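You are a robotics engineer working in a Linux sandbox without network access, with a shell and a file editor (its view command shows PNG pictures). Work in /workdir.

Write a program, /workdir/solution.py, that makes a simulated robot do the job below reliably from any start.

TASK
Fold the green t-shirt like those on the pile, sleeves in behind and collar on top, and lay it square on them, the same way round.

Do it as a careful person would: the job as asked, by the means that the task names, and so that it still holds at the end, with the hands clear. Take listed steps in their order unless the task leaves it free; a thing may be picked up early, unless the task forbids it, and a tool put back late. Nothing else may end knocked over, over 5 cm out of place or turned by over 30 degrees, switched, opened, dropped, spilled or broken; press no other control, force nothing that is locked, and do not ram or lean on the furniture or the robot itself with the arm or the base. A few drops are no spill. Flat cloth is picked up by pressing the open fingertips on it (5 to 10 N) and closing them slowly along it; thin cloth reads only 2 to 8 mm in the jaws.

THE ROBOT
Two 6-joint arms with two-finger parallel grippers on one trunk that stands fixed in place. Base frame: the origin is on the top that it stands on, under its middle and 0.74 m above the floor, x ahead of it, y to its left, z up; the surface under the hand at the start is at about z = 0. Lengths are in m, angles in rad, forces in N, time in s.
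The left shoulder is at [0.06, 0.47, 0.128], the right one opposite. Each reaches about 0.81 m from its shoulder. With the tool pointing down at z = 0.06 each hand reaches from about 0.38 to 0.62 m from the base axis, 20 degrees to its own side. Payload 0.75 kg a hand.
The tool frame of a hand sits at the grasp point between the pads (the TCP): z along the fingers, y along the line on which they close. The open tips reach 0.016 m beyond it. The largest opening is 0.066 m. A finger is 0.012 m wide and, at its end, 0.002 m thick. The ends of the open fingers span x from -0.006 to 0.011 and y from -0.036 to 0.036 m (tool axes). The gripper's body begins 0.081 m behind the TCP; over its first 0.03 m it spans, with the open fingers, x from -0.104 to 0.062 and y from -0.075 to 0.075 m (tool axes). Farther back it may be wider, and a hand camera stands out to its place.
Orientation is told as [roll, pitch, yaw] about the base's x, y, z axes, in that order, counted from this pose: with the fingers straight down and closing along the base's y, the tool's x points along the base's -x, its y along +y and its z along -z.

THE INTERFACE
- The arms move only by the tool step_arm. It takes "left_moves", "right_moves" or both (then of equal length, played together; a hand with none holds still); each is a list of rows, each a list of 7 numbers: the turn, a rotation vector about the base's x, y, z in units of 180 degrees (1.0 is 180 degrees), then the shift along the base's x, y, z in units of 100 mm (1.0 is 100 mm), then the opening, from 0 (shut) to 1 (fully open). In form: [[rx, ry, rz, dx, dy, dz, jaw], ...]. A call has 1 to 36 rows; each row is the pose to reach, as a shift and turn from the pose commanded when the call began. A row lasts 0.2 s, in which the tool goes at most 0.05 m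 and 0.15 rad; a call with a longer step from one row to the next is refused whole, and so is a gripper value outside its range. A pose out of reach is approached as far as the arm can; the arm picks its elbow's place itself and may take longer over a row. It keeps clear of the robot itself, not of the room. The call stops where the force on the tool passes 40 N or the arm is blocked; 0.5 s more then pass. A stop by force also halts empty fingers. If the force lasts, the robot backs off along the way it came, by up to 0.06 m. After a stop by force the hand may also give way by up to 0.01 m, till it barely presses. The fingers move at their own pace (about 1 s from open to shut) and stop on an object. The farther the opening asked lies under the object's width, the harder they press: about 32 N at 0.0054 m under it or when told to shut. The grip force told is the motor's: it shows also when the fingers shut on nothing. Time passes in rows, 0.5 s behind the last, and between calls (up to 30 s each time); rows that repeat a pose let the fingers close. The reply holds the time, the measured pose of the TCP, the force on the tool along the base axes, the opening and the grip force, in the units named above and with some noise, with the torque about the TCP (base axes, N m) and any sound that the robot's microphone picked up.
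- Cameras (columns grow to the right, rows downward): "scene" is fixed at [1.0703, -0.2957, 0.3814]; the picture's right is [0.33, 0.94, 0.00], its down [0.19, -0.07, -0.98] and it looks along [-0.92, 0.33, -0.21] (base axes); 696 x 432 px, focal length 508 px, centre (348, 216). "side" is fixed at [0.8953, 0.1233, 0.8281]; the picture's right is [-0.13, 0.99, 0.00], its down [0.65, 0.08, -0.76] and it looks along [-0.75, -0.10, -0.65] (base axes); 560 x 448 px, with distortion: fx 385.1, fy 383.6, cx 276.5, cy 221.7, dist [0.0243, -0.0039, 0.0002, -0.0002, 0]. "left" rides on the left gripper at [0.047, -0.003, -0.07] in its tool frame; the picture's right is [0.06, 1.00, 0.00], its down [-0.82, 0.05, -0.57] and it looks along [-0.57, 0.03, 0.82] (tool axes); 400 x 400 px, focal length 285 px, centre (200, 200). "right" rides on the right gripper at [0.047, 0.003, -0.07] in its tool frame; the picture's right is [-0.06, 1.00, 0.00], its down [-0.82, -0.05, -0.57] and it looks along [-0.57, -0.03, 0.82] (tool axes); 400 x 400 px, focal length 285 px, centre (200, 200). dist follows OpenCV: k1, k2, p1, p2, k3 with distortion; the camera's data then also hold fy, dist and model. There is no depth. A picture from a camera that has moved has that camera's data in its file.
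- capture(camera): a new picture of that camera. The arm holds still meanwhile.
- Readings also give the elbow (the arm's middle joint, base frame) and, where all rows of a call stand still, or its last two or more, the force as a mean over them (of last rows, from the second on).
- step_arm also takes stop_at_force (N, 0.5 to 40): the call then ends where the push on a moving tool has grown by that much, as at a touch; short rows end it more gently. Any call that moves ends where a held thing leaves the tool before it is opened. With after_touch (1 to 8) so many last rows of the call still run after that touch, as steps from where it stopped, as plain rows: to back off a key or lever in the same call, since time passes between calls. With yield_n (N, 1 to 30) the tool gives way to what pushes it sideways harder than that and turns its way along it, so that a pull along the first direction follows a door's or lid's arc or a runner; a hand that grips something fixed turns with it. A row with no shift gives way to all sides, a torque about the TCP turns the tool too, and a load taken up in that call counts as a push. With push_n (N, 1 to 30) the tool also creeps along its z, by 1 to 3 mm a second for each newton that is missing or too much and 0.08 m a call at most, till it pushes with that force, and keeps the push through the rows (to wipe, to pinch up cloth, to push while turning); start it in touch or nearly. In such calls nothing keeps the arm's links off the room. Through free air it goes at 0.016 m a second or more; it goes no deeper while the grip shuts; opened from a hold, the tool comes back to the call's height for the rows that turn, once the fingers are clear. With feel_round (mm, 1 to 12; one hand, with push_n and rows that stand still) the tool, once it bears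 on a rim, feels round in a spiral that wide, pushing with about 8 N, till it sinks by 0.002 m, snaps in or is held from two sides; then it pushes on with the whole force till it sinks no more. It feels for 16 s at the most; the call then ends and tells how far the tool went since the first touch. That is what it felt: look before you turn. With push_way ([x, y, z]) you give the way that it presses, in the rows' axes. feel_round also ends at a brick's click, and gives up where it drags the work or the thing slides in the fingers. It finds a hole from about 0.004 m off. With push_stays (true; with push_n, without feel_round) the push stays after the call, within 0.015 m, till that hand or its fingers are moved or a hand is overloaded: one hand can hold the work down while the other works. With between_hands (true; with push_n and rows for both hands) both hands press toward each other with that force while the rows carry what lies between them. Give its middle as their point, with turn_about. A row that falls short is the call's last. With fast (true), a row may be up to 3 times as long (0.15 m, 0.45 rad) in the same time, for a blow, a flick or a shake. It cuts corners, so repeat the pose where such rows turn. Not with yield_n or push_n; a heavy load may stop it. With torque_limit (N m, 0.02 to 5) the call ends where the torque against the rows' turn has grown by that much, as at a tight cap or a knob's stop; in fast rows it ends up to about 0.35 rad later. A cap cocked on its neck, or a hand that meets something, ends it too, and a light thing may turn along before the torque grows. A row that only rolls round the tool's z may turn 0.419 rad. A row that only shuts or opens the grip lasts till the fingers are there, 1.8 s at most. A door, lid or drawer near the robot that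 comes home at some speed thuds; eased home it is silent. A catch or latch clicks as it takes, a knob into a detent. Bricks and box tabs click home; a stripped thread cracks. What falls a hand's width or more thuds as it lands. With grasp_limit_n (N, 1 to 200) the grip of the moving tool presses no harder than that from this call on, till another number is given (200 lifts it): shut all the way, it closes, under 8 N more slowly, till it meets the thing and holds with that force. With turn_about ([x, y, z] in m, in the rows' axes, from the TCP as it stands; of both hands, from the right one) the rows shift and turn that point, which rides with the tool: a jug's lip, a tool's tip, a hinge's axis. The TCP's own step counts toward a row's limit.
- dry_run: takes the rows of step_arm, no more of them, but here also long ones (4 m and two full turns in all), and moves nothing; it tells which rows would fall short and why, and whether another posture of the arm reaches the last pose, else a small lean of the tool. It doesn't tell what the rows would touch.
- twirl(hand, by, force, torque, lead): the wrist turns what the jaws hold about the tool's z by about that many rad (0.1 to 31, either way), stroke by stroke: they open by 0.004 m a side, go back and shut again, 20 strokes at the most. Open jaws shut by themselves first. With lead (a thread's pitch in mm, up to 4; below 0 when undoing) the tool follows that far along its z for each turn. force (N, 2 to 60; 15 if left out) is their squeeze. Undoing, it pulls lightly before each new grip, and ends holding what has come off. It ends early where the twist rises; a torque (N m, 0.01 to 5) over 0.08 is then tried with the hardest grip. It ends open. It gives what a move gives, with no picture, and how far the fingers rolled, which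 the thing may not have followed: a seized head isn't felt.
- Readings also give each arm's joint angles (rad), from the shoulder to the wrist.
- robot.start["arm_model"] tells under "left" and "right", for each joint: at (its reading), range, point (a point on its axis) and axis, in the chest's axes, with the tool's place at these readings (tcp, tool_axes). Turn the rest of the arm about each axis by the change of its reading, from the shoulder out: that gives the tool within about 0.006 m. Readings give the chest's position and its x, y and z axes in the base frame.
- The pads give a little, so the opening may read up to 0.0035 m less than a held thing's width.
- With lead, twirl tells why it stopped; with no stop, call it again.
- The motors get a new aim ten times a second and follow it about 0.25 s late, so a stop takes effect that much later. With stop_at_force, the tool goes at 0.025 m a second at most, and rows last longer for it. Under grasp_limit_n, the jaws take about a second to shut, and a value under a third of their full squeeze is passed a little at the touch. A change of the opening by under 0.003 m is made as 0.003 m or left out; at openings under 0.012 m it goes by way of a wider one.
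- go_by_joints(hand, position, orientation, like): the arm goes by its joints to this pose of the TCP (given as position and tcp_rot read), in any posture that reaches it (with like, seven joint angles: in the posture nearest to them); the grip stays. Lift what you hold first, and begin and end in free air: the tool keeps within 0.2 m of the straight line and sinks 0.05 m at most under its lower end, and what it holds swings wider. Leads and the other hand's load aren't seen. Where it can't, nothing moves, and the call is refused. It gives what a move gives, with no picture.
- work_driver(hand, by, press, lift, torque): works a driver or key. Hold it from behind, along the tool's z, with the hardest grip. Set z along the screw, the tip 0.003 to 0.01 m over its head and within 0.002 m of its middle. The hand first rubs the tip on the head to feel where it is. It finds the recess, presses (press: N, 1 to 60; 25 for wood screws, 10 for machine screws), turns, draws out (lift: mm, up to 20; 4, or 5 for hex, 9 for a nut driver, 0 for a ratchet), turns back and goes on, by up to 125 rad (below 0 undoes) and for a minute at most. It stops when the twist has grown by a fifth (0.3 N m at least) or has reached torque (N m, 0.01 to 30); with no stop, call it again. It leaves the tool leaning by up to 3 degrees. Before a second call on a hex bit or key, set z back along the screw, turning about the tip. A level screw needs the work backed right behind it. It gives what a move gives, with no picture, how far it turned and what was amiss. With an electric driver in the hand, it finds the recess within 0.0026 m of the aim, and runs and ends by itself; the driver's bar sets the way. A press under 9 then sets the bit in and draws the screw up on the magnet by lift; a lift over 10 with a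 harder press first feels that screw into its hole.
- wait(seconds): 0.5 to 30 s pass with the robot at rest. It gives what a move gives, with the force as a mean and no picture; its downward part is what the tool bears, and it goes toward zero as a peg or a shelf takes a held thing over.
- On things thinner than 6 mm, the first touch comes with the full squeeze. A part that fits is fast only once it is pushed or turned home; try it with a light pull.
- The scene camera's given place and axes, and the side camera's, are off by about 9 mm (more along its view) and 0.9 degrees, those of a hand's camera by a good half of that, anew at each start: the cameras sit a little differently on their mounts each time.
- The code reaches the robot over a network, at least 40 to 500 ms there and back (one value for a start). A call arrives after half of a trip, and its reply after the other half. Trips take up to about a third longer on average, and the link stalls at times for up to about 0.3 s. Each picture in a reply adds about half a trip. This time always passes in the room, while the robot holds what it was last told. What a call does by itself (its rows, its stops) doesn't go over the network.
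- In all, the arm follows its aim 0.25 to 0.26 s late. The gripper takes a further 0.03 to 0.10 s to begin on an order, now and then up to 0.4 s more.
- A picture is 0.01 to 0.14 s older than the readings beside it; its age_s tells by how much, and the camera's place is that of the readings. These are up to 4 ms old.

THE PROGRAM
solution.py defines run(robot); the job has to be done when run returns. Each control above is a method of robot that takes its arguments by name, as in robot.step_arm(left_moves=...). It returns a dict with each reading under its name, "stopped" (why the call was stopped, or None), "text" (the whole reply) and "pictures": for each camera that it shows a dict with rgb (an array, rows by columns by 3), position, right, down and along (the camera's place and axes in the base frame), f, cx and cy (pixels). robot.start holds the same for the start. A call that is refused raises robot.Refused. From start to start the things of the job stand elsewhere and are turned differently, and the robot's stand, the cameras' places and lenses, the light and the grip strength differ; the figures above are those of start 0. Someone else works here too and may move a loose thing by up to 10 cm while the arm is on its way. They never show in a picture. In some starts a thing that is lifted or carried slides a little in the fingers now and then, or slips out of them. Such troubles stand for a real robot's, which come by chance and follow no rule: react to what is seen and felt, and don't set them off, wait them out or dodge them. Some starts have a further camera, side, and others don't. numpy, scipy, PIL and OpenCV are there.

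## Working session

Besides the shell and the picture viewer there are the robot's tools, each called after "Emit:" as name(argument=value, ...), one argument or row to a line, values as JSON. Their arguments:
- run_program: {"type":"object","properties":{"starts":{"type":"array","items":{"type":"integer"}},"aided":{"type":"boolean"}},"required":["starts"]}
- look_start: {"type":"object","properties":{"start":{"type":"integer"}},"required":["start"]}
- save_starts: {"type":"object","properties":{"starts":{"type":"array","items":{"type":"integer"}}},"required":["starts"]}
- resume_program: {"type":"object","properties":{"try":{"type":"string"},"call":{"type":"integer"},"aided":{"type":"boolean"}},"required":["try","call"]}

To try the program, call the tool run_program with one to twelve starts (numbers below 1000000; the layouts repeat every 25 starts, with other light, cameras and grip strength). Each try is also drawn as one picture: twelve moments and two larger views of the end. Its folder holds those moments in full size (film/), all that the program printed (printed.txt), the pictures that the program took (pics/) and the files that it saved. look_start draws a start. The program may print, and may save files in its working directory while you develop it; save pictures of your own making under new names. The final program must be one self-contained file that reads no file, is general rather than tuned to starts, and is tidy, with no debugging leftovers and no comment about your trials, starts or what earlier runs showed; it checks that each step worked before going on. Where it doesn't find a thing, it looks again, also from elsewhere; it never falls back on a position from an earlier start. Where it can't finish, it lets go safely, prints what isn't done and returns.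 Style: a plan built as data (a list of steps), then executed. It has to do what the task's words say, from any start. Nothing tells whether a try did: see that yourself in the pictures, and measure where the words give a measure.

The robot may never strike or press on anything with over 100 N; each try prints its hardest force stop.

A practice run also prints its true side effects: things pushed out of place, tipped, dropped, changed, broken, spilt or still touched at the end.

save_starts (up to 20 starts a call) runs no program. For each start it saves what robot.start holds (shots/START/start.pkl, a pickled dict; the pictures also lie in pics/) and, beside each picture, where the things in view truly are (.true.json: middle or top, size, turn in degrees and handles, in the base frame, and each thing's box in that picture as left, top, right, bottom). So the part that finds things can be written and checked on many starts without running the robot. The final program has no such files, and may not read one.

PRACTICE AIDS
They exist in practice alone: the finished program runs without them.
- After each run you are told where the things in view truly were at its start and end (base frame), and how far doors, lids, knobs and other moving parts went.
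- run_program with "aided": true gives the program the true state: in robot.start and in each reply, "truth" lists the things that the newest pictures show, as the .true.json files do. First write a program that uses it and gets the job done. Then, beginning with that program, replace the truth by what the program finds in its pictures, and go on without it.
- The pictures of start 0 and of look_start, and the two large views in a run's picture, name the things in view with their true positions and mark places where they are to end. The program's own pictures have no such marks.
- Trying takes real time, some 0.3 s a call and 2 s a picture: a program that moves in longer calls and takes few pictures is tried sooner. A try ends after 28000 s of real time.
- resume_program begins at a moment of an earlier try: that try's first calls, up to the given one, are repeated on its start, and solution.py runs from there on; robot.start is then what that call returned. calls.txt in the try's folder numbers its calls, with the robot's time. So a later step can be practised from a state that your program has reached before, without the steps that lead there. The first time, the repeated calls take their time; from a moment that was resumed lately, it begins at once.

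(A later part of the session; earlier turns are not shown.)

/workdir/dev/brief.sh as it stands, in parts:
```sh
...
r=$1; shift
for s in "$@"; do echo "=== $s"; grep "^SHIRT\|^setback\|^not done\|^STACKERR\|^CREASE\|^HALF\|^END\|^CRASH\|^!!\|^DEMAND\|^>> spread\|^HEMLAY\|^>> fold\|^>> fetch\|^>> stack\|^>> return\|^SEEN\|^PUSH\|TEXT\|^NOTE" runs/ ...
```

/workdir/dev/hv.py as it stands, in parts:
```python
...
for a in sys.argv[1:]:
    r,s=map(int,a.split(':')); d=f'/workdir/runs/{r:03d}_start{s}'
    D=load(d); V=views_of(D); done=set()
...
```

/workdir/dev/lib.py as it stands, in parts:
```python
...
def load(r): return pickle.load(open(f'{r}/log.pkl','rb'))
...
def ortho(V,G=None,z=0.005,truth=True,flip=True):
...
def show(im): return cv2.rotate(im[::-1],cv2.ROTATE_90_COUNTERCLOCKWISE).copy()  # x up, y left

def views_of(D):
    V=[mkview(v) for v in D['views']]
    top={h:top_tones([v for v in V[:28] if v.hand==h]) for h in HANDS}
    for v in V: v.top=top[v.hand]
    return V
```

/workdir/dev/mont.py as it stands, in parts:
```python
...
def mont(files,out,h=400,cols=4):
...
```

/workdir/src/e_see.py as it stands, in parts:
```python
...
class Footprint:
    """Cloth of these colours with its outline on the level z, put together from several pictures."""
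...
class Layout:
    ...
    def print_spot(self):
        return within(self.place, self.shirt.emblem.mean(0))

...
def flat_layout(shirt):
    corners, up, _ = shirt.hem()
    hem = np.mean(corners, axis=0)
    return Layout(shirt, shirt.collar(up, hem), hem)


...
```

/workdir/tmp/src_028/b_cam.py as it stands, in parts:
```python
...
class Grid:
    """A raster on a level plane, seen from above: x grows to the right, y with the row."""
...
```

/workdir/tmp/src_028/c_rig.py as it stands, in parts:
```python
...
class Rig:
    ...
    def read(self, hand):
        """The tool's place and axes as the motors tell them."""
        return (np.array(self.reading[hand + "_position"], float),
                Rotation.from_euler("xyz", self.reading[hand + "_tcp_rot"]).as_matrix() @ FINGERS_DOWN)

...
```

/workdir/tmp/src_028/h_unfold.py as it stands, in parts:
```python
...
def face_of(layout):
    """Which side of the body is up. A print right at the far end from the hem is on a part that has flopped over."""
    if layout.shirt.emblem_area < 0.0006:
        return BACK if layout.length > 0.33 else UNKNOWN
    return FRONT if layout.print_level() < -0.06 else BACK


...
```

Emit:
run_program(
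  starts=[163,164,165,166,167,168,169,170,171,172,173,174],
  aided=true,
)

```text
start 163: the program ran to its end; ended at 392 s after 173 calls; force stops 0; side effects: none; picture: runs/029_start163/film.png
truly, at the start (base frame, m): green t-shirt middle [0.167, 0.055, 0.029], its own corners (two of the hem, then the upper outer ends) [[0.134, 0.018, 0.001], [0.174, 0.044, 0.001], [0.256, 0.022, 0.002], [0.092, 0.126, 0.005]], the middle of its top edge [0.195, 0.103, 0.002], 22% lying open
truly, at the end (base frame, m): green t-shirt middle [0.546, -0.422, 0.054], its own corners (two of the hem, then the upper outer ends) [[0.595, -0.33, 0.043], [0.609, -0.372, 0.043], [0.57, -0.397, 0.045], [0.579, -0.428, 0.056]], the middle of its top edge [0.631, -0.35, 0.043], 28% lying open; folded t-shirt middle [0.558, -0.412, 0.031], turned -53.0 degrees; folded t-shirt middle [0.555, -0.42, 0.01], turned -53.0 degrees

start 164: the program ran to its end; ended at 994 s after 418 calls; force stops 0; side effects: none; picture: runs/029_start164/film.png
truly, at the start (base frame, m): green t-shirt middle [0.278, 0.267, 0.029], its own corners (two of the hem, then the upper outer ends) [[0.238, 0.239, 0.001], [0.283, 0.255, 0.001], [0.357, 0.214, 0.002], [0.222, 0.353, 0.005]], the middle of its top edge [0.317, 0.307, 0.002], 22% lying open; folded t-shirt middle [0.293, -0.383, 0.031], turned -89.0 degrees; folded t-shirt middle [0.291, -0.38, 0.01], turned -91.0 degrees
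truly, at the end (base frame, m): green t-shirt middle [0.286, 0.027, 0.009], its own corners (two of the hem, then the upper outer ends) [[0.285, 0.086, 0.002], [0.182, 0.228, 0.016], [0.492, 0.131, 0.004], [0.218, -0.183, 0.014]], the middle of its top edge [0.401, -0.093, 0.002], 64% lying open; folded t-shirt middle [0.309, -0.383, 0.031], turned -94.0 degrees; folded t-shirt middle [0.307, -0.389, 0.01], turned -94.0 degrees

start 165: the program ran to its end; ended at 416 s after 207 calls; force stops 0; side effects: none; picture: runs/029_start165/film.png
truly, at the start (base frame, m): green t-shirt middle [0.184, 0.008, 0.029], its own corners (two of the hem, then the upper outer ends) [[0.151, -0.03, 0.001], [0.191, -0.002, 0.001], [0.273, -0.023, 0.002], [0.107, 0.078, 0.005]], the middle of its top edge [0.212, 0.057, 0.002], 22% lying open
truly, at the end (base frame, m): green t-shirt middle [0.543, -0.418, 0.054], its own corners (two of the hem, then the upper outer ends) [[0.558, -0.336, 0.052], [0.601, -0.369, 0.053], [0.557, -0.366, 0.049], [0.577, -0.432, 0.058]], the middle of its top edge [0.623, -0.324, 0.044], 30% lying open; folded t-shirt middle [0.553, -0.406, 0.031], turned -47.0 degrees; folded t-shirt middle [0.55, -0.41, 0.01], turned -47.0 degrees

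start 166: the program ran to its end; ended at 628 s after 300 calls; force stops 0; side effects: none; picture: runs/029_start166/film.png
truly, at the start (base frame, m): green t-shirt middle [0.349, 0.226, 0.029], its own corners (two of the hem, then the upper outer ends) [[0.302, 0.211, 0.001], [0.35, 0.214, 0.001], [0.409, 0.153, 0.002], [0.32, 0.325, 0.005]], the middle of its top edge [0.398, 0.254, 0.002], 22% lying open; folded t-shirt middle [0.293, -0.383, 0.031], turned -89.0 degrees; folded t-shirt middle [0.291, -0.38, 0.01], turned -91.0 degrees
truly, at the end (base frame, m): green t-shirt middle [0.303, -0.382, 0.056], its own corners (two of the hem, then the upper outer ends) [[0.381, -0.358, 0.045], [0.347, -0.36, 0.052], [0.371, -0.383, 0.044], [0.339, -0.405, 0.059]], the middle of its top edge [0.427, -0.383, 0.043], 32% lying open; folded t-shirt middle [0.318, -0.387, 0.031], turned -97.0 degrees; folded t-shirt middle [0.317, -0.388, 0.01], turned -96.0 degrees

start 167: the program ran to its end; ended at 916 s after 364 calls; force stops 0; side effects: none; picture: runs/029_start167/film.png
truly, at the start (base frame, m): green t-shirt middle [0.407, -0.14, 0.029], its own corners (two of the hem, then the upper outer ends) [[0.455, -0.148, 0.001], [0.411, -0.129, 0.001], [0.386, -0.048, 0.002], [0.388, -0.242, 0.005]], the middle of its top edge [0.35, -0.143, 0.002], 22% lying open
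truly, at the end (base frame, m): green t-shirt middle [0.278, 0.025, 0.012], its own corners (two of the hem, then the upper outer ends) [[0.203, -0.19, 0.026], [0.393, -0.154, 0.003], [0.42, 0.091, 0.001], [0.278, 0.113, 0.024]], the middle of its top edge [0.217, 0.157, 0.004], 54% lying open; folded t-shirt middle [0.396, 0.488, 0.031], turned 82.0 degrees; folded t-shirt middle [0.395, 0.497, 0.01], turned 82.0 degrees

start 168: the program ran to its end; ended at 964 s after 456 calls; force stops 0; side effects: none; picture: runs/029_start168/film.png
truly, at the start (base frame, m): green t-shirt middle [0.39, 0.235, 0.029], its own corners (two of the hem, then the upper outer ends) [[0.342, 0.221, 0.001], [0.391, 0.223, 0.001], [0.449, 0.161, 0.002], [0.363, 0.335, 0.005]], the middle of its top edge [0.439, 0.262, 0.002], 21% lying open; folded t-shirt middle [0.343, -0.433, 0.031], turned -89.0 degrees; folded t-shirt middle [0.341, -0.43, 0.01], turned -91.0 degrees
truly, at the end (base frame, m): green t-shirt middle [0.339, 0.279, 0.023], its own corners (two of the hem, then the upper outer ends) [[0.376, 0.307, 0.002], [0.405, 0.283, 0.002], [0.349, 0.198, 0.001], [0.339, 0.297, 0.008]], the middle of its top edge [0.413, 0.272, 0.005], 23% lying open; folded t-shirt middle [0.312, -0.436, 0.031], turned -75.0 degrees; folded t-shirt middle [0.317, -0.434, 0.01], turned -76.0 degrees

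start 169: the program ran to its end; ended at 368 s after 179 calls; force stops 0; side effects: none; picture: runs/029_start169/film.png
truly, at the start (base frame, m): green t-shirt middle [0.35, 0.258, 0.029], its own corners (two of the hem, then the upper outer ends) [[0.302, 0.248, 0.001], [0.35, 0.245, 0.001], [0.402, 0.179, 0.002], [0.332, 0.36, 0.005]], the middle of its top edge [0.402, 0.28, 0.002], 22% lying open; folded t-shirt middle [0.293, -0.383, 0.031], turned -89.0 degrees; folded t-shirt middle [0.291, -0.38, 0.01], turned -91.0 degrees
truly, at the end (base frame, m): green t-shirt middle [0.283, -0.386, 0.054], its own corners (two of the hem, then the upper outer ends) [[0.388, -0.337, 0.043], [0.372, -0.401, 0.043], [0.323, -0.371, 0.044], [0.301, -0.412, 0.065]], the middle of its top edge [0.392, -0.379, 0.047], 28% lying open; folded t-shirt middle [0.3, -0.382, 0.031], turned -89.0 degrees; folded t-shirt middle [0.301, -0.379, 0.01], turned -89.0 degrees

start 170: the program ran to its end; ended at 927 s after 406 calls; force stops 0; side effects: none; picture: runs/029_start170/film.png
truly, at the start (base frame, m): green t-shirt middle [0.413, 0.197, 0.029], its own corners (two of the hem, then the upper outer ends) [[0.366, 0.181, 0.001], [0.414, 0.185, 0.001], [0.474, 0.125, 0.002], [0.382, 0.296, 0.005]], the middle of its top edge [0.462, 0.225, 0.002], 22% lying open
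truly, at the end (base frame, m): green t-shirt middle [0.405, -0.027, 0.006], its own corners (two of the hem, then the upper outer ends) [[0.615, -0.132, 0.015], [0.597, 0.126, 0.003], [0.288, 0.178, 0.01], [0.295, -0.18, 0.024]], the middle of its top edge [0.212, -0.06, 0.002], 85% lying open; folded t-shirt middle [0.337, -0.44, 0.031], turned -90.0 degrees; folded t-shirt middle [0.34, -0.441, 0.01], turned -90.0 degrees

start 171: the program ran to its end; ended at 499 s after 236 calls; force stops 0; side effects: none; picture: runs/029_start171/film.png
truly, at the start (base frame, m): green t-shirt middle [0.321, -0.133, 0.029], its own corners (two of the hem, then the upper outer ends) [[0.37, -0.138, 0.001], [0.325, -0.121, 0.001], [0.295, -0.042, 0.002], [0.308, -0.236, 0.005]], the middle of its top edge [0.265, -0.139, 0.002], 22% lying open
truly, at the end (base frame, m): green t-shirt middle [0.327, 0.493, 0.054], its own corners (two of the hem, then the upper outer ends) [[0.253, 0.481, 0.043], [0.228, 0.557, 0.046], [0.288, 0.471, 0.054], [0.324, 0.498, 0.049]], the middle of its top edge [0.209, 0.489, 0.045], 30% lying open; folded t-shirt middle [0.311, 0.49, 0.031], turned 95.0 degrees; folded t-shirt middle [0.307, 0.487, 0.01], turned 94.0 degrees

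start 172: the program ran to its end; ended at 559 s after 254 calls; force stops 0; side effects: none; picture: runs/029_start172/film.png
truly, at the start (base frame, m): green t-shirt middle [0.14, 0.085, 0.029], its own corners (two of the hem, then the upper outer ends) [[0.111, 0.046, 0.001], [0.148, 0.076, 0.001], [0.231, 0.061, 0.002], [0.059, 0.149, 0.005]], the middle of its top edge [0.164, 0.136, 0.002], 22% lying open
truly, at the end (base frame, m): green t-shirt middle [0.548, -0.422, 0.054], its own corners (two of the hem, then the upper outer ends) [[0.585, -0.318, 0.043], [0.609, -0.391, 0.053], [0.58, -0.376, 0.043], [0.564, -0.408, 0.059]], the middle of its top edge [0.638, -0.348, 0.043], 30% lying open; folded t-shirt middle [0.56, -0.418, 0.031], turned -54.0 degrees; folded t-shirt middle [0.557, -0.421, 0.01], turned -53.0 degrees

start 173: the program ran to its end; ended at 406 s after 187 calls; force stops 0; side effects: none; picture: runs/029_start173/film.png
truly, at the start (base frame, m): green t-shirt middle [0.398, 0.179, 0.029], its own corners (two of the hem, then the upper outer ends) [[0.348, 0.18, 0.001], [0.395, 0.167, 0.001], [0.431, 0.09, 0.002], [0.403, 0.282, 0.005]], the middle of its top edge [0.453, 0.189, 0.002], 22% lying open; folded t-shirt middle [0.343, -0.433, 0.031], turned -89.0 degrees; folded t-shirt middle [0.341, -0.43, 0.01], turned -91.0 degrees
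truly, at the end (base frame, m): green t-shirt middle [0.342, -0.432, 0.054], its own corners (two of the hem, then the upper outer ends) [[0.41, -0.386, 0.052], [0.411, -0.47, 0.054], [0.396, -0.413, 0.043], [0.37, -0.463, 0.057]], the middle of its top edge [0.461, -0.436, 0.043], 29% lying open; folded t-shirt middle [0.36, -0.434, 0.031], turned -96.0 degrees; folded t-shirt middle [0.359, -0.437, 0.01], turned -96.0 degrees

start 174: the program ran to its end; ended at 915 s after 379 calls; force stops 0; side effects: none; picture: runs/029_start174/film.png
truly, at the start (base frame, m): green t-shirt middle [0.145, -0.052, 0.029], its own corners (two of the hem, then the upper outer ends) [[0.173, -0.093, 0.001], [0.157, -0.048, 0.001], [0.198, 0.026, 0.002], [0.058, -0.108, 0.005]], the middle of its top edge [0.105, -0.013, 0.002], 22% lying open
truly, at the end (base frame, m): green t-shirt middle [0.272, -0.007, 0.006], its own corners (two of the hem, then the upper outer ends) [[0.206, 0.266, 0.002], [0.358, 0.041, 0.01], [0.229, -0.244, 0.005], [0.459, 0.086, 0.002]], the middle of its top edge [0.363, -0.154, 0.002], 61% lying open; folded t-shirt middle [0.559, 0.407, 0.031], turned 46.0 degrees; folded t-shirt middle [0.557, 0.404, 0.01], turned 44.0 degrees
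```

```bash
cd /workdir; cp -r src tmp/src_029; for s in 163 164 165 166 167 168 169 170 171 172 173 174; do echo "=== $s"; grep "^setback\|^not done\|^STACKERR\|^END\|^CRASH\|^DEMAND\|^>> fold\|^>> fetch\|^>> stack$\|^>> return\|^HALF\|^HOLDS" runs/029_start$s/log.txt | sed 's/np.float64//g; s/array//g; s/ pile \[.*//' | awk '$0!=p{print} {p=$0}' | cut -c1-210; done
```

```text
=== 163
>> fold_in_half
>> fold_sides
HALF L 0.218 [ 0.403 -0.034  0.016] edges [0.155 0.159 0.208 0.175] top [-0.02  -0.017] bee [-0.148  0.012]
>> fetch_pile
>> stack
HOLDS {'left': ([0.056, 0.077]), 'right': ([-0.098,  0.077])} {'left': ([0.007, 0.003]), 'right': ([-0.017, -0.003])} edge ((-0.012497129289625318), (0.003882318921297978))
STACKERR True 0.016 [-4. -4.  1.  3. -6. -6. -4. -7.] bee [-0.049  0.01 ] beyond 0.004
STACKERR True 0.022 [-15.  -6.   1.   3.   8.  -4.  -5.  -8.] bee [-0.05  0.01] beyond 0.009
>> return_pile
END 392.0 2142.164602994919
=== 164
>> fold_in_half
>> fold_sides
HALF L 0.210 [0.392 0.015 0.271] edges [0.136 0.193 0.129 0.212] top [ 0.013 -0.016] bee [-0.137 -0.009]
setback in 'fold its sides and sleeves behind': the shirt's front is not on top
>> fold_in_half
>> fold_sides
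HALF L 0.226 [0.205 0.036 3.138] edges [0.158 0.16  0.2   0.206] top [-0.017 -0.022] bee [-0.153  0.003]
>> fetch_pile
>> stack
HOLDS {'left': ([0.064, 0.076]), 'right': ([-0.099,  0.076])} {'left': ([0.007, 0.003]), 'right': ([-0.017, -0.003])} edge ((-0.0412752783286861), (0.006023980328062284))
STACKERR False 0.016 [  2.   2.   8.  18.   5.   5.  -8. -11.] bee [-0.035  0.011] beyond 0.024
HOLDS {'left': ([0.064, 0.073]), 'right': ([-0.098,  0.065])} {'left': ([ 0.003, -0.001]), 'right': ([-0.024, -0.007])} edge ((0.055188183263340906), (0.01522504385670323))
STACKERR False 0.018 [  1.   1.   7.   5. -23. -23.   6.  13.] bee [-0.032 -0.006] beyond 0.015
HOLDS {'left': ([0.068, 0.073]), 'right': ([-0.094,  0.062])} {'left': ([0.003, 0.005]), 'right': ([-0.018, -0.001])} edge ((-0.01039081942951574), (0.010687995688212687))
STACKERR False 0.02 [  3.   3.   0.   3. -17. -17. -23.   5.] bee [-0.031  0.008] beyond 0.021
HOLDS {'left': ([0.08 , 0.056]), 'right': ([-0.092,  0.058])} {'left': ([-0.02 ,  0.008]), 'right': ([-0.015,  0.002])} edge ((-0.008829286694665785), (0.010775239508009488))
STACKERR False 0.022 [  6.   6.   0.   1. -17. -17.   9.  25.] bee [-0.031  0.018] beyond 0.029
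setback in 'lay the shirt on the pile': the shirt does not lie square on the pile
setback in 'lay the shirt flat, face up': the time is up
not done: lay the shirt flat, face up
not done: fold its lower half behind
not done: fold its sides and sleeves behind
not done: slide the pile between the arms
not done: lay the shirt on the pile
not done: slide the pile back to its place
not done: take the hands clear
END 994.0 4617.868318319321
=== 165
>> fold_in_half
>> fold_sides
HALF L 0.226 [ 0.198  0.036 -3.128] edges [0.159 0.157 0.203 0.201] top [-0.016 -0.019] bee [-0.151  0.   ]
>> fetch_pile
>> stack
HOLDS {'left': ([0.065, 0.081]), 'right': ([-0.099,  0.081])} {'left': ([0.007, 0.003]), 'right': ([-0.017, -0.003])} edge ((-0.025756753653548018), (0.0017680022905514348))
STACKERR True 0.016 [  8.   8.   6.   5.  -6.  -6.  -5. -12.] bee [-0.031 -0.002] beyond 0.011
STACKERR True 0.022 [ -6.   8.   2.   5.   5.  -7.  -4. -14.] bee [-0.031 -0.004] beyond 0.011
>> return_pile
END 415.7 2204.7349536418915
=== 166
>> fold_in_half
>> fold_sides
HALF L 0.222 [ 0.409 -0.039 -0.003] edges [0.158 0.162 0.211 0.234] top [-0.018 -0.019] bee [-0.149 -0.002]
>> fetch_pile
>> stack
HOLDS {'left': ([0.07 , 0.089]), 'right': ([-0.094,  0.089])} {'left': ([0.007, 0.003]), 'right': ([-0.017, -0.003])} edge ((-0.003748901711903872), (0.0020499435473490812))
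STACKERR True 0.016 [ 6.  6.  5.  5.  1.  1. -1. -7.] bee [-0.031  0.004] beyond 0.015
STACKERR True 0.022 [-3.  8.  5.  6. 15.  2.  0. -6.] bee [-0.03   0.002] beyond 0.016
>> return_pile
END 628.1 3008.4935178756714
=== 167
>> fold_in_half
>> fold_sides
HALF L 0.217 [ 0.209 -0.046 -3.131] edges [0.17  0.164 0.199 0.199] top [-0.009 -0.016] bee [-0.144 -0.016]
DEMAND failed: the shirt's front is creased
setback in 'fold its sides and sleeves behind': the shirt's front is creased
>> fold_in_half
>> fold_sides
HALF L 0.229 [ 0.207 -0.042  3.142] edges [0.164 0.164 0.194 0.2  ] top [-0.017 -0.017] bee [-0.153 -0.003]
>> fetch_pile
>> stack
HOLDS {'right': ([0.071, 0.088]), 'left': ([-0.099,  0.088])} {'left': ([0.007, 0.003]), 'right': ([-0.017, -0.003])} edge ((0.016770432582780128), (0.0021640035302318006))
STACKERR False 0.016 [ -3.  -3.  25.  42.  -1.  -1. -15. -13.] bee [-0.039 -0.004] beyond 0.052
HOLDS {'right': ([0.084, 0.091]), 'left': ([-0.087,  0.067])} {'left': ([-0.005,  0.002]), 'right': ([-0.031, -0.004])} edge ((-0.24921531662104315), (0.00804562710245027))
DEMAND failed: the lower half has slipped out
setback in 'lay the shirt on the pile': the lower half has slipped out
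setback in 'lay the shirt flat, face up': the time is up
not done: lay the shirt flat, face up
not done: fold its lower half behind
not done: fold its sides and sleeves behind
not done: slide the pile between the arms
not done: lay the shirt on the pile
not done: slide the pile back to its place
not done: take the hands clear
END 915.9 4037.768861055374
=== 168
>> fold_in_half
>> fold_sides
HALF L 0.220 [ 0.408 -0.055 -0.067] edges [0.179 0.157 0.209 0.166] top [-0.026 -0.021] bee [-0.144  0.013]
>> fetch_pile
>> stack
HOLDS {'left': ([0.06 , 0.066]), 'right': ([-0.093,  0.07 ])} {'left': ([0.007, 0.003]), 'right': ([-0.017, -0.003])} edge ((-0.05174613162422411), (0.002759465690102242))
STACKERR False 0.016 [ -3.  -3.   3.  -5.  -9.  -9.  -3. -21.] bee [-0.042  0.007] beyond 0.004
HOLDS {'left': ([0.062, 0.059]), 'right': ([-0.095,  0.066])} {'left': ([0.003, 0.004]), 'right': ([-0.038, -0.002])} edge ((-0.08777162338973657), (0.0074246085890642965))
STACKERR True 0.018 [ -4.  -4.  -5. -11.  -9.  -9.   6.  17.] bee [-0.04   0.008] beyond 0.017
STACKERR False 0.022 [ -4.  -5.  -5.  -9.  -4. -11.   8.  21.] bee [-0.04   0.007] beyond 0.023
HOLDS {'left': ([0.067, 0.068]), 'right': ([-0.094,  0.064])} {'left': ([0.009, 0.004]), 'right': ([-0.021, -0.002])} edge ((0.007231107799150473), (0.005307364602690601))
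STACKERR True 0.02 [-9. -9. -7. 11. -9. -9.  4. 19.] bee [-0.039  0.018] beyond 0.019
STACKERR False 0.022 [-11. -11.  -6.  13.  -4. -15.   8.  23.] bee [-0.041  0.02 ] beyond 0.023
HOLDS {'left': ([0.074, 0.064]), 'right': ([-0.084,  0.041])} {'left': ([0.016, 0.002]), 'right': ([ 0.   , -0.004])} edge ((0.11145673063829112), (0.003647300750454663))
STACKERR False 0.022 [  1.   1.  -6.  37. -27. -27.  -8.  -1.] bee [-0.026  0.016] beyond 0.037
setback in 'lay the shirt on the pile': the shirt does not lie square on the pile
>> fold_in_half
>> fold_sides
HALF L 0.220 [0.404 0.001 0.19 ] edges [0.142 0.187 0.167 0.21 ] top [-0.008 -0.008] bee [-0.148 -0.008]
>> fetch_pile
>> stack
HOLDS {'left': ([0.054, 0.113]), 'right': ([-0.087,  0.093])} {'left': ([0.007, 0.003]), 'right': ([-0.017, -0.003])} edge ((0.07536990827982955), (0.002808399814475948))
STACKERR False 0.016 [ -9.  -9.  -6.  -5.  15.  15. -20. -21.] bee [-0.048  0.014] beyond 0.036
DEMAND failed: a finger slid off the pile
setback in 'lay the shirt on the pile': a finger slid off the pile
setback in 'lay the shirt flat, face up': the time is up
not done: lay the shirt flat, face up
not done: fold its lower half behind
not done: fold its sides and sleeves behind
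not done: slide the pile between the arms
not done: lay the shirt on the pile
not done: slide the pile back to its place
not done: take the hands clear
END 964.3 4366.947536468506
=== 169
>> fold_in_half
>> fold_sides
HALF L 0.213 [ 0.407 -0.041 -0.007] edges [0.176 0.172 0.203 0.189] top [-0.01  -0.011] bee [-0.145  0.006]
>> fetch_pile
>> stack
HOLDS {'left': ([0.071, 0.081]), 'right': ([-0.088,  0.081])} {'left': ([0.007, 0.003]), 'right': ([-0.017, -0.003])} edge ((0.02240872058230586), (0.0023905699107860945))
STACKERR True 0.016 [-9. -9. -7. -1. -7. -7. 12. -4.] bee [-0.044  0.002] beyond 0.012
STACKERR True 0.022 [-15. -10.  -6.  -2.   2.  -1.   8.  -4.] bee [-0.042  0.005] beyond 0.015
>> return_pile
END 368.0 2055.912883758545
=== 170
>> fold_in_half
>> fold_sides
HALF L 0.230 [ 0.201  0.037 -3.133] edges [0.158 0.162 0.194 0.2  ] top [-0.016 -0.024] bee [-0.151 -0.001]
>> fetch_pile
>> stack
HOLDS {'left': ([0.075, 0.085]), 'right': ([-0.101,  0.085])} {'left': ([0.007, 0.003]), 'right': ([-0.017, -0.003])} edge ((8.5776183749795e-05), (0.002469933898432586))
STACKERR False 0.016 [ 5.  5. 13. 13. -6. -6.  2. 10.] bee [-0.028 -0.   ] beyond 0.026
HOLDS {'left': ([0.075, 0.085]), 'right': ([-0.095,  0.07 ])} {'left': ([0.008, 0.005]), 'right': ([-0.009, -0.001])} edge ((-0.0017906825219057532), (0.010328617194958256))
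STACKERR False 0.018 [  9.   9.   7.  17. -10. -10.   4.  28.] bee [-0.02   0.005] beyond 0.035
HOLDS {'left': ([0.081, 0.081]), 'right': ([-0.096,  0.065])} {'left': ([0.011, 0.006]), 'right': ([ 0.01, -0.  ])} edge ((0.058083774208521725), (0.019447431913902996))
STACKERR False 0.02 [ 18.  18.  -2.   4. -15. -15. -26.  -8.] bee [-0.021  0.016] beyond 0.024
HOLDS {'left': ([0.093, 0.053]), 'right': ([-0.095,  0.052])} {'left': ([-0.009,  0.005]), 'right': ([ 0.002, -0.001])} edge ((-0.11711861701182041), (0.018926798491633284))
STACKERR True 0.022 [  8.   8.   8.  10. -20. -20.  -6.  17.] bee [-0.03   0.007] beyond 0.017
STACKERR False 0.022 [ 13.  11.   3.  -3.  -5. -25. -18.  32.] bee [-0.023  0.006] beyond 0.032
setback in 'lay the shirt on the pile': the shirt does not lie square on the pile
setback in 'lay the shirt flat, face up': the time is up
not done: lay the shirt flat, face up
not done: fold its lower half behind
not done: fold its sides and sleeves behind
not done: slide the pile between the arms
not done: lay the shirt on the pile
not done: slide the pile back to its place
not done: take the hands clear
END 926.5 4053.2874093055725
=== 171
>> fold_in_half
>> fold_sides
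HALF L 0.217 [ 0.411  0.024 -0.076] edges [0.161 0.158 0.198 0.202] top [-0.018 -0.013] bee [-0.151  0.003]
>> fetch_pile
>> stack
HOLDS {'right': ([0.058, 0.099]), 'left': ([-0.097,  0.089])} {'left': ([0.007, 0.003]), 'right': ([-0.017, -0.003])} edge ((0.015331679773542571), (0.001237276350792238))
STACKERR True 0.016 [ 0.  0. -3.  6.  6.  6. -0.  1.] bee [-0.044 -0.003] beyond 0.008
STACKERR True 0.022 [-4.  0. -4.  4. 20.  6.  1.  5.] bee [-0.045 -0.006] beyond 0.020
>> return_pile
END 498.6 2680.3315341472626
=== 172
>> fold_in_half
>> fold_sides
HALF L 0.219 [ 0.406 -0.045 -0.012] edges [0.147 0.155 0.184 0.162] top [-0.021 -0.017] bee [-0.146 -0.01 ]
>> fetch_pile
>> stack
HOLDS {'left': ([0.058, 0.1  ]), 'right': ([-0.095,  0.1  ])} {'left': ([0.007, 0.003]), 'right': ([-0.017, -0.003])} edge ((-0.03642356498411625), (0.00205658097132691))
STACKERR False 0.016 [  3.   3. -10. -10.  15.  15.  -1. -10.] bee [-0.027  0.007] beyond 0.021
HOLDS {'left': ([0.055, 0.096]), 'right': ([-0.097,  0.074])} {'left': ([ 0.012, -0.003]), 'right': ([-0.021, -0.009])} edge ((0.006446804425048619), (0.002224344075621776))
STACKERR True 0.018 [-2. -2. -3. -8. -6. -6.  2. -0.] bee [-0.03   0.003] beyond 0.013
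STACKERR True 0.022 [-11.  -0.  -3. -10.  18.  -8.   4.   1.] bee [-0.031  0.   ] beyond 0.020
>> return_pile
END 558.7 2952.6987352371216
=== 173
>> fold_in_half
>> fold_sides
HALF L 0.226 [ 0.41  -0.042 -0.009] edges [0.164 0.162 0.207 0.199] top [-0.021 -0.011] bee [-0.149  0.003]
>> fetch_pile
>> stack
HOLDS {'left': ([0.062, 0.082]), 'right': ([-0.098,  0.082])} {'left': ([0.007, 0.003]), 'right': ([-0.017, -0.003])} edge ((0.0004947909759438073), (0.0014442216287394172))
STACKERR True 0.016 [ 3.  3.  4.  5. -0. -0.  2. -7.] bee [-0.041  0.005] beyond 0.006
STACKERR True 0.022 [-9.  5.  5.  4.  9.  1.  1. -7.] bee [-0.039  0.003] beyond 0.012
>> return_pile
END 406.0 2087.6389248371124
=== 174
>> fold_in_half
>> fold_sides
HALF L 0.223 [ 0.193 -0.035  3.111] edges [0.158 0.157 0.189 0.21 ] top [-0.024 -0.014] bee [-0.148  0.   ]
DEMAND failed: the lower half has slipped out
setback in 'fold its sides and sleeves behind': the lower half has slipped out
setback in 'lay the shirt flat, face up': the time is up
not done: lay the shirt flat, face up
not done: fold its lower half behind
not done: fold its sides and sleeves behind
not done: slide the pile between the arms
not done: lay the shirt on the pile
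not done: slide the pile back to its place
not done: take the hands clear
END 915.0 4067.7220945358276
```

```bash
cd /workdir && cat dev/pv.py; python dev/pv.py 29 255 7 164 167 168 170 174
```

```text
exec(open('/workdir/dev/lib.py').read())
# stack pictures in the pile's axes; args: run size percount starts...
n,size,per=map(int,sys.argv[1:4]); ims=[]
for st in sys.argv[4:]:
    d=load(f'/workdir/runs/{n:03d}_start{st}'); row=[]; V=d['views']
    i=[k for k,v in enumerate(V) if v['tag']=='fold_sides'][-1] if 0 else None
    first=[k for k,v in enumerate(V) if v['tag']=='stack']
    if not first: continue
    # the half-folded shirt
    ks=[k for k in range(first[0]) if V[k]['tag']=='fold_sides'][-2:]
    items=[([V[k] for k in ks],0.01)]+[([V[k]],0.016 if j==0 else 0.058) for j,k in enumerate(first)]
    for vs,z in items[:per]:
        W=[mkview(v) for v in vs]; f=Footprint(W,z); half=0.25 if z==0.01 else 0.16
        G=Grid(f.centre-half,f.centre+half,half/250); im,_=ortho(W,G,z)
        for t in vs[-1]['truth'] or []:
            if 'folded' in t['name'] and t['centre'][2]>0.02 and z>0.05: cv2.polylines(im,[np.int32(G.pixels(rect(*t['centre'][:2],t['yaw'])))],True,(255,0,0),1)
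        im=show(im); cv2.putText(im,f"{st}:{vs[-1]['n']}",(5,28),0,1.0,(0,0,255),2); row.append(im)
    ims+=row+[np.zeros((9,9,3),np.uint8)]*(per-len(row))
mont(ims,'/workdir/tmp/a.jpg',size,per)
```

View /workdir/tmp/a.jpg

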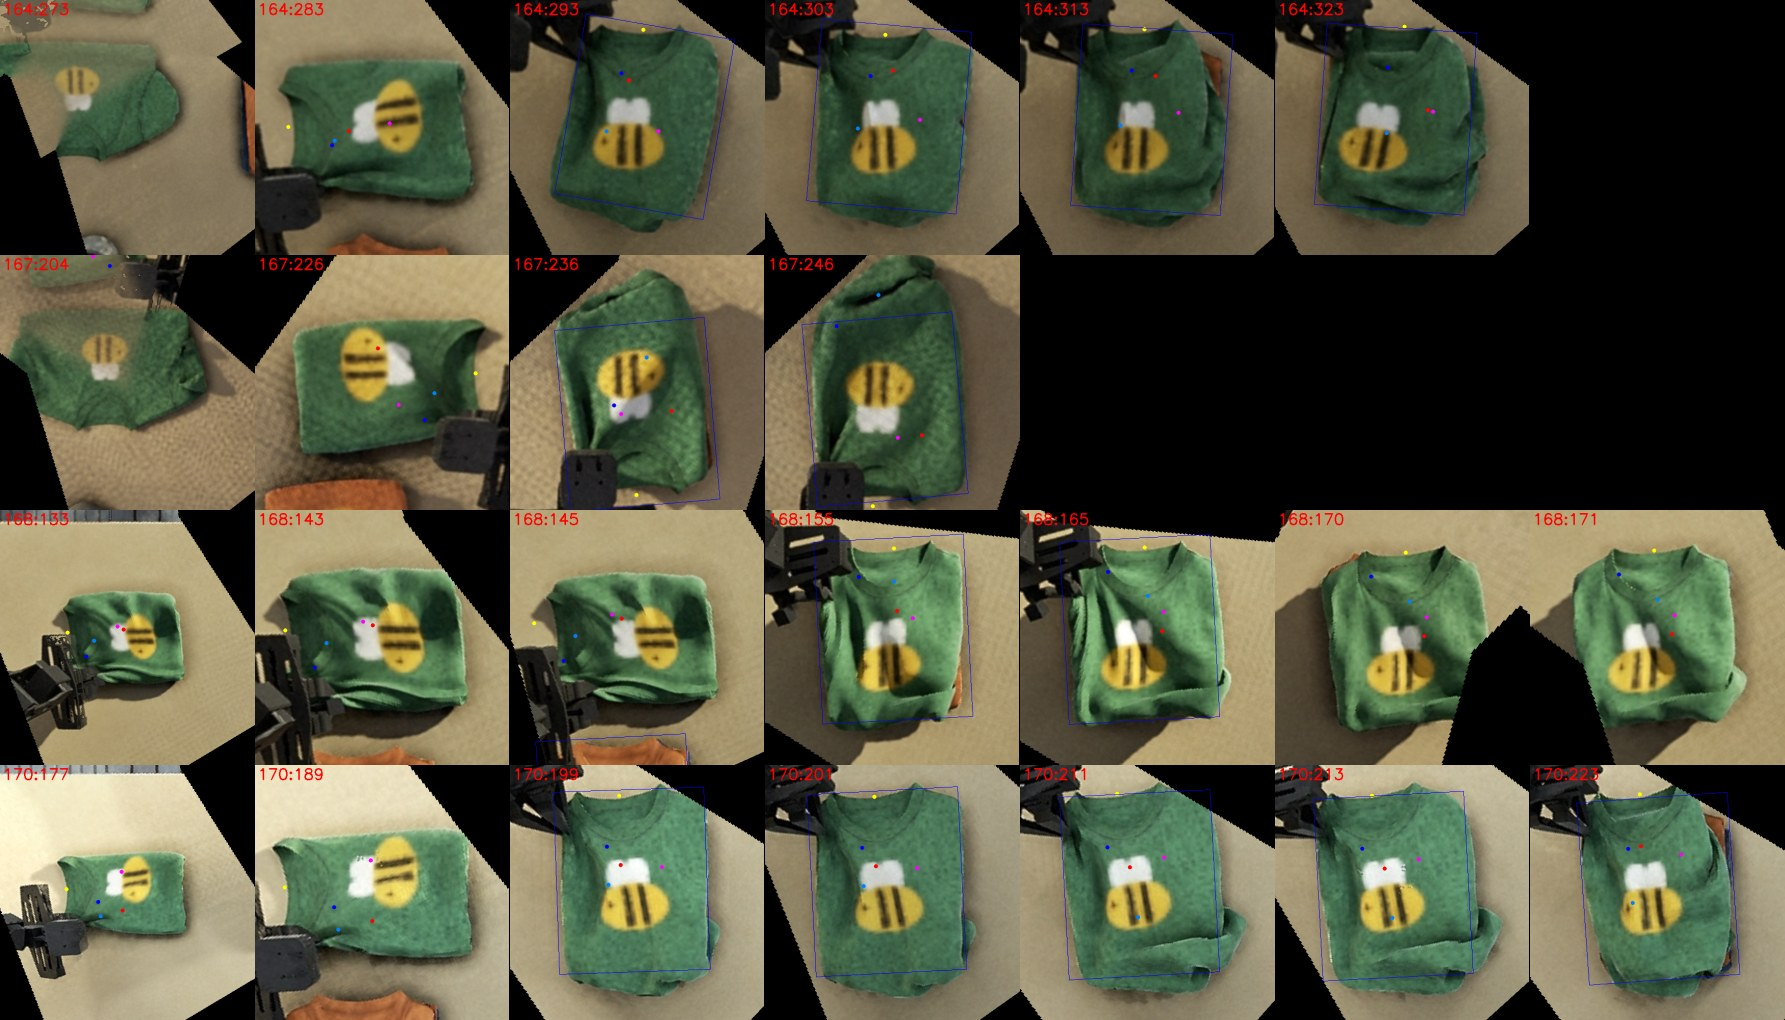

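```bash
cd /workdir && sed -i 's/print_level()/print_spot()[0]/' dev/*.py; python dev/t47.py 29 | cut -c1-230; python dev/t51.py 29
```

```text
29 163 1 L 0.218 bee [-148.   12.] neck [-10.   1.] hem [ -22.  152.  -80. -111.] ct [-50.  95.] lt [-199.  107.] g [6.7 4.3] | L 0.225 bend 1 hem u [-24. -26.] stick 18
29 164 1 L 0.226 bee [-153.    3.] neck [-4. -1.] hem [ -48.  156.  -45. -151.] ct [-51.  96.] lt [-206.  108.] g [4.7 4.7] | L 0.218 bend 4 hem u [-49. -51.] stick 13
29 165 1 L 0.226 bee [-151.    0.] neck [-10.   0.] hem [ -58.  136.  -93. -151.] ct [-49.  99.] lt [-207.  106.] g [5.9 5.2] | L 0.230 bend 2 hem u [-61. -60.] stick 13
29 166 1 L 0.222 bee [-149.   -2.] neck [-3. -0.] hem [ -29.  154.  -32. -141.] ct [-45.  96.] lt [-202.  107.] g [6.1 5.2] | L 0.211 bend 3 hem u [-22. -29.] stick 10
29 167 -1 L 0.229 bee [-153.    3.] neck [2. 4.] hem [ -37.  155.  -44. -162.] ct [-49.  96.] lt [-211.  107.] g [3.9 6.6] | L 0.224 bend 2 hem u [-68. -53.] stick 12
29 168 1 L 0.22 bee [-144.   13.] neck [-2. -3.] hem [ -58.  164.  -53. -111.] ct [-57.  97.] lt [-212.  106.] g [6.  3.8] | L 0.213 bend 5 hem u [-25. -42.] stick 10
29 168 1 L 0.22 bee [-148.   -8.] neck [ -0. -59.] hem [ -13.  106.  -71. -155.] ct [-39.  95.] lt [-179.  105.] g [6.5 3.6] | L 0.216 bend 2 hem u [ -9. -82.] stick 11
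29 169 1 L 0.213 bee [-145.    6.] neck [-13.  -5.] hem [ -16.  140.  -19. -163.] ct [-41.  95.] lt [-196.  107.] g [5.9 4.5] | L 0.203 bend 4 hem u [ -8. -29.] stick 9
29 170 1 L 0.23 bee [-151.   -1.] neck [-3.  1.] hem [ -49.  160.  -81. -148.] ct [-47.  98.] lt [-212.  106.] g [4.2 4.2] | L 0.227 bend 3 hem u [-59. -64.] stick 13
29 171 -1 L 0.217 bee [-151.   -3.] neck [ 4. -4.] hem [ -15.  124.  -29. -162.] ct [-44.  97.] lt [-196.  109.] g [6.1 6.1] | L 0.220 bend 1 hem u [-42. -24.] stick 17
29 172 1 L 0.219 bee [-146.  -10.] neck [-8. -6.] hem [ -30.  132.  -36. -168.] ct [-52.  93.] lt [-200.  108.] g [5.9 4.2] | L 0.212 bend 2 hem u [-24. -42.] stick 15
29 173 1 L 0.226 bee [-149.    3.] neck [-9.  1.] hem [ -55.  149.  -53. -131.] ct [-50.  98.] lt [-214.  108.] g [6.7 3.2] | L 0.225 bend 2 hem u [-52. -44.] stick 13
29 174 -1 L 0.223 bee [-148.   -0.] neck [5. 2.] hem [ -87.  138.  -69. -150.] ct [-45.  97.] lt [-206.  108.] g [3.4 4.7] | L 0.256 bend 5 hem u [-191. -124.] stick 12
29 163 1 hem [-383. -389.] tips [-218. -218.] under [165. 170.] got [196. 138.] loss [ 32. -32.] Lh 218 bee -148 hem2 [-22. -80.]
29 164 1 hem [-405. -315.] tips [-205. -206.] under [200. 109.] got [224. 144.] loss [24. 35.] Lh 210 bee -130 hem2 [ 14. -66.]
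29 164 -1 hem [-389. -409.] tips [-220. -221.] under [169. 188.] got [178. 181.] loss [ 9. -8.] Lh 226 bee -147 hem2 [-48. -45.]
29 165 -1 hem [-422. -404.] tips [-226. -228.] under [196. 176.] got [168. 133.] loss [-28. -43.] Lh 226 bee -159 hem2 [-58. -93.]
29 166 1 hem [-341. -355.] tips [-208. -208.] under [133. 148.] got [193. 190.] loss [60. 43.] Lh 222 bee -134 hem2 [-29. -32.]
29 167 -1 hem [-414. -396.] tips [-209. -210.] under [205. 186.] got [208. 142.] loss [  3. -44.] Lh 217 bee -133 hem2 [ -9. -75.]
29 167 -1 hem [-415. -415.] tips [-223. -223.] under [192. 191.] got [185. 192.] loss [-7.  1.] Lh 229 bee -155 hem2 [-44. -37.]
29 168 1 hem [-370. -318.] tips [-190. -190.] under [180. 129.] got [162. 167.] loss [-18.  39.] Lh 220 bee -117 hem2 [-58. -53.]
29 168 1 hem [-400. -368.] tips [-187. -187.] under [213. 181.] got [207. 149.] loss [ -6. -32.] Lh 220 bee -113 hem2 [-13. -71.]
29 169 1 hem [-349. -365.] tips [-212. -210.] under [137. 154.] got [197. 194.] loss [60. 40.] Lh 213 bee -137 hem2 [-16. -19.]
29 170 -1 hem [-390. -398.] tips [-200. -200.] under [190. 198.] got [181. 149.] loss [ -9. -50.] Lh 230 bee -124 hem2 [-49. -81.]
29 171 1 hem [-354. -324.] tips [-215. -214.] under [138. 110.] got [188. 202.] loss [49. 93.] Lh 217 bee -142 hem2 [-29. -15.]
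29 172 1 hem [-338. -360.] tips [-210. -211.] under [128. 149.] got [189. 183.] loss [61. 34.] Lh 219 bee -137 hem2 [-30. -36.]
29 173 1 hem [-372. -372.] tips [-216. -217.] under [156. 155.] got [171. 173.] loss [15. 18.] Lh 226 bee -144 hem2 [-55. -53.]
29 174 -1 hem [-377. -384.] tips [-208. -208.] under [169. 176.] got [154. 136.] loss [-14. -39.] Lh 223 bee -131 hem2 [-69. -87.]
1 [1000. -370. -360. -210. -210.  156.  149.  193.  173.   32.   35.  219. -137.  275.  277.]
-1 [-1000.  -402.  -401.  -214.  -216.   191.   187.   180.   145.    -8.   -41.   226.  -140.   271.   271.]
```

```bash
cd /workdir && cat > dev/fv.py <<'E'
exec(open('/workdir/dev/lib.py').read())
# flat state before each half fold and the half-folded result; args: run size starts
r,size=int(sys.argv[1]),int(sys.argv[2]); ims=[]
for s in sys.argv[3:]:
    d=f'/workdir/runs/{r:03d}_start{s}'; D=load(d); V=views_of(D); done=set(); sns=[]
    for l in open(d+'/log.txt').read().split('\n'):
        if l.startswith('SHIRT'):
            sn=int(re.findall(r'#(\d+)',l)[0])
            if sn not in sns: sns.append(sn)
        if l.startswith('HALF') and sn not in done:
            done.add(sn)
            for n in sns[-2:]:
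                vs=[v for v in V if n-2<v.n<=n]; f=Footprint(vs,0.006)
                im,G=ortho(vs,Grid(f.centre-0.26,f.centre+0.26,0.001),0.006); im=show(im); fl=flat_layout(f)
                cv2.putText(im,f"{s}:{n}"+(f" bee {fl.print_spot()[0]*1e3:.0f} L {fl.length*1e3:.0f}" if n!=sn else ''),(5,28),0,0.9,(0,0,255),2); ims.append(im)
mont(ims,'/workdir/tmp/a.jpg',size,1800//size)
E
python dev/fv.py 29 300 163 164 165 166 167 168 169 170 171 172 173 174
```

```text
(no output)
```

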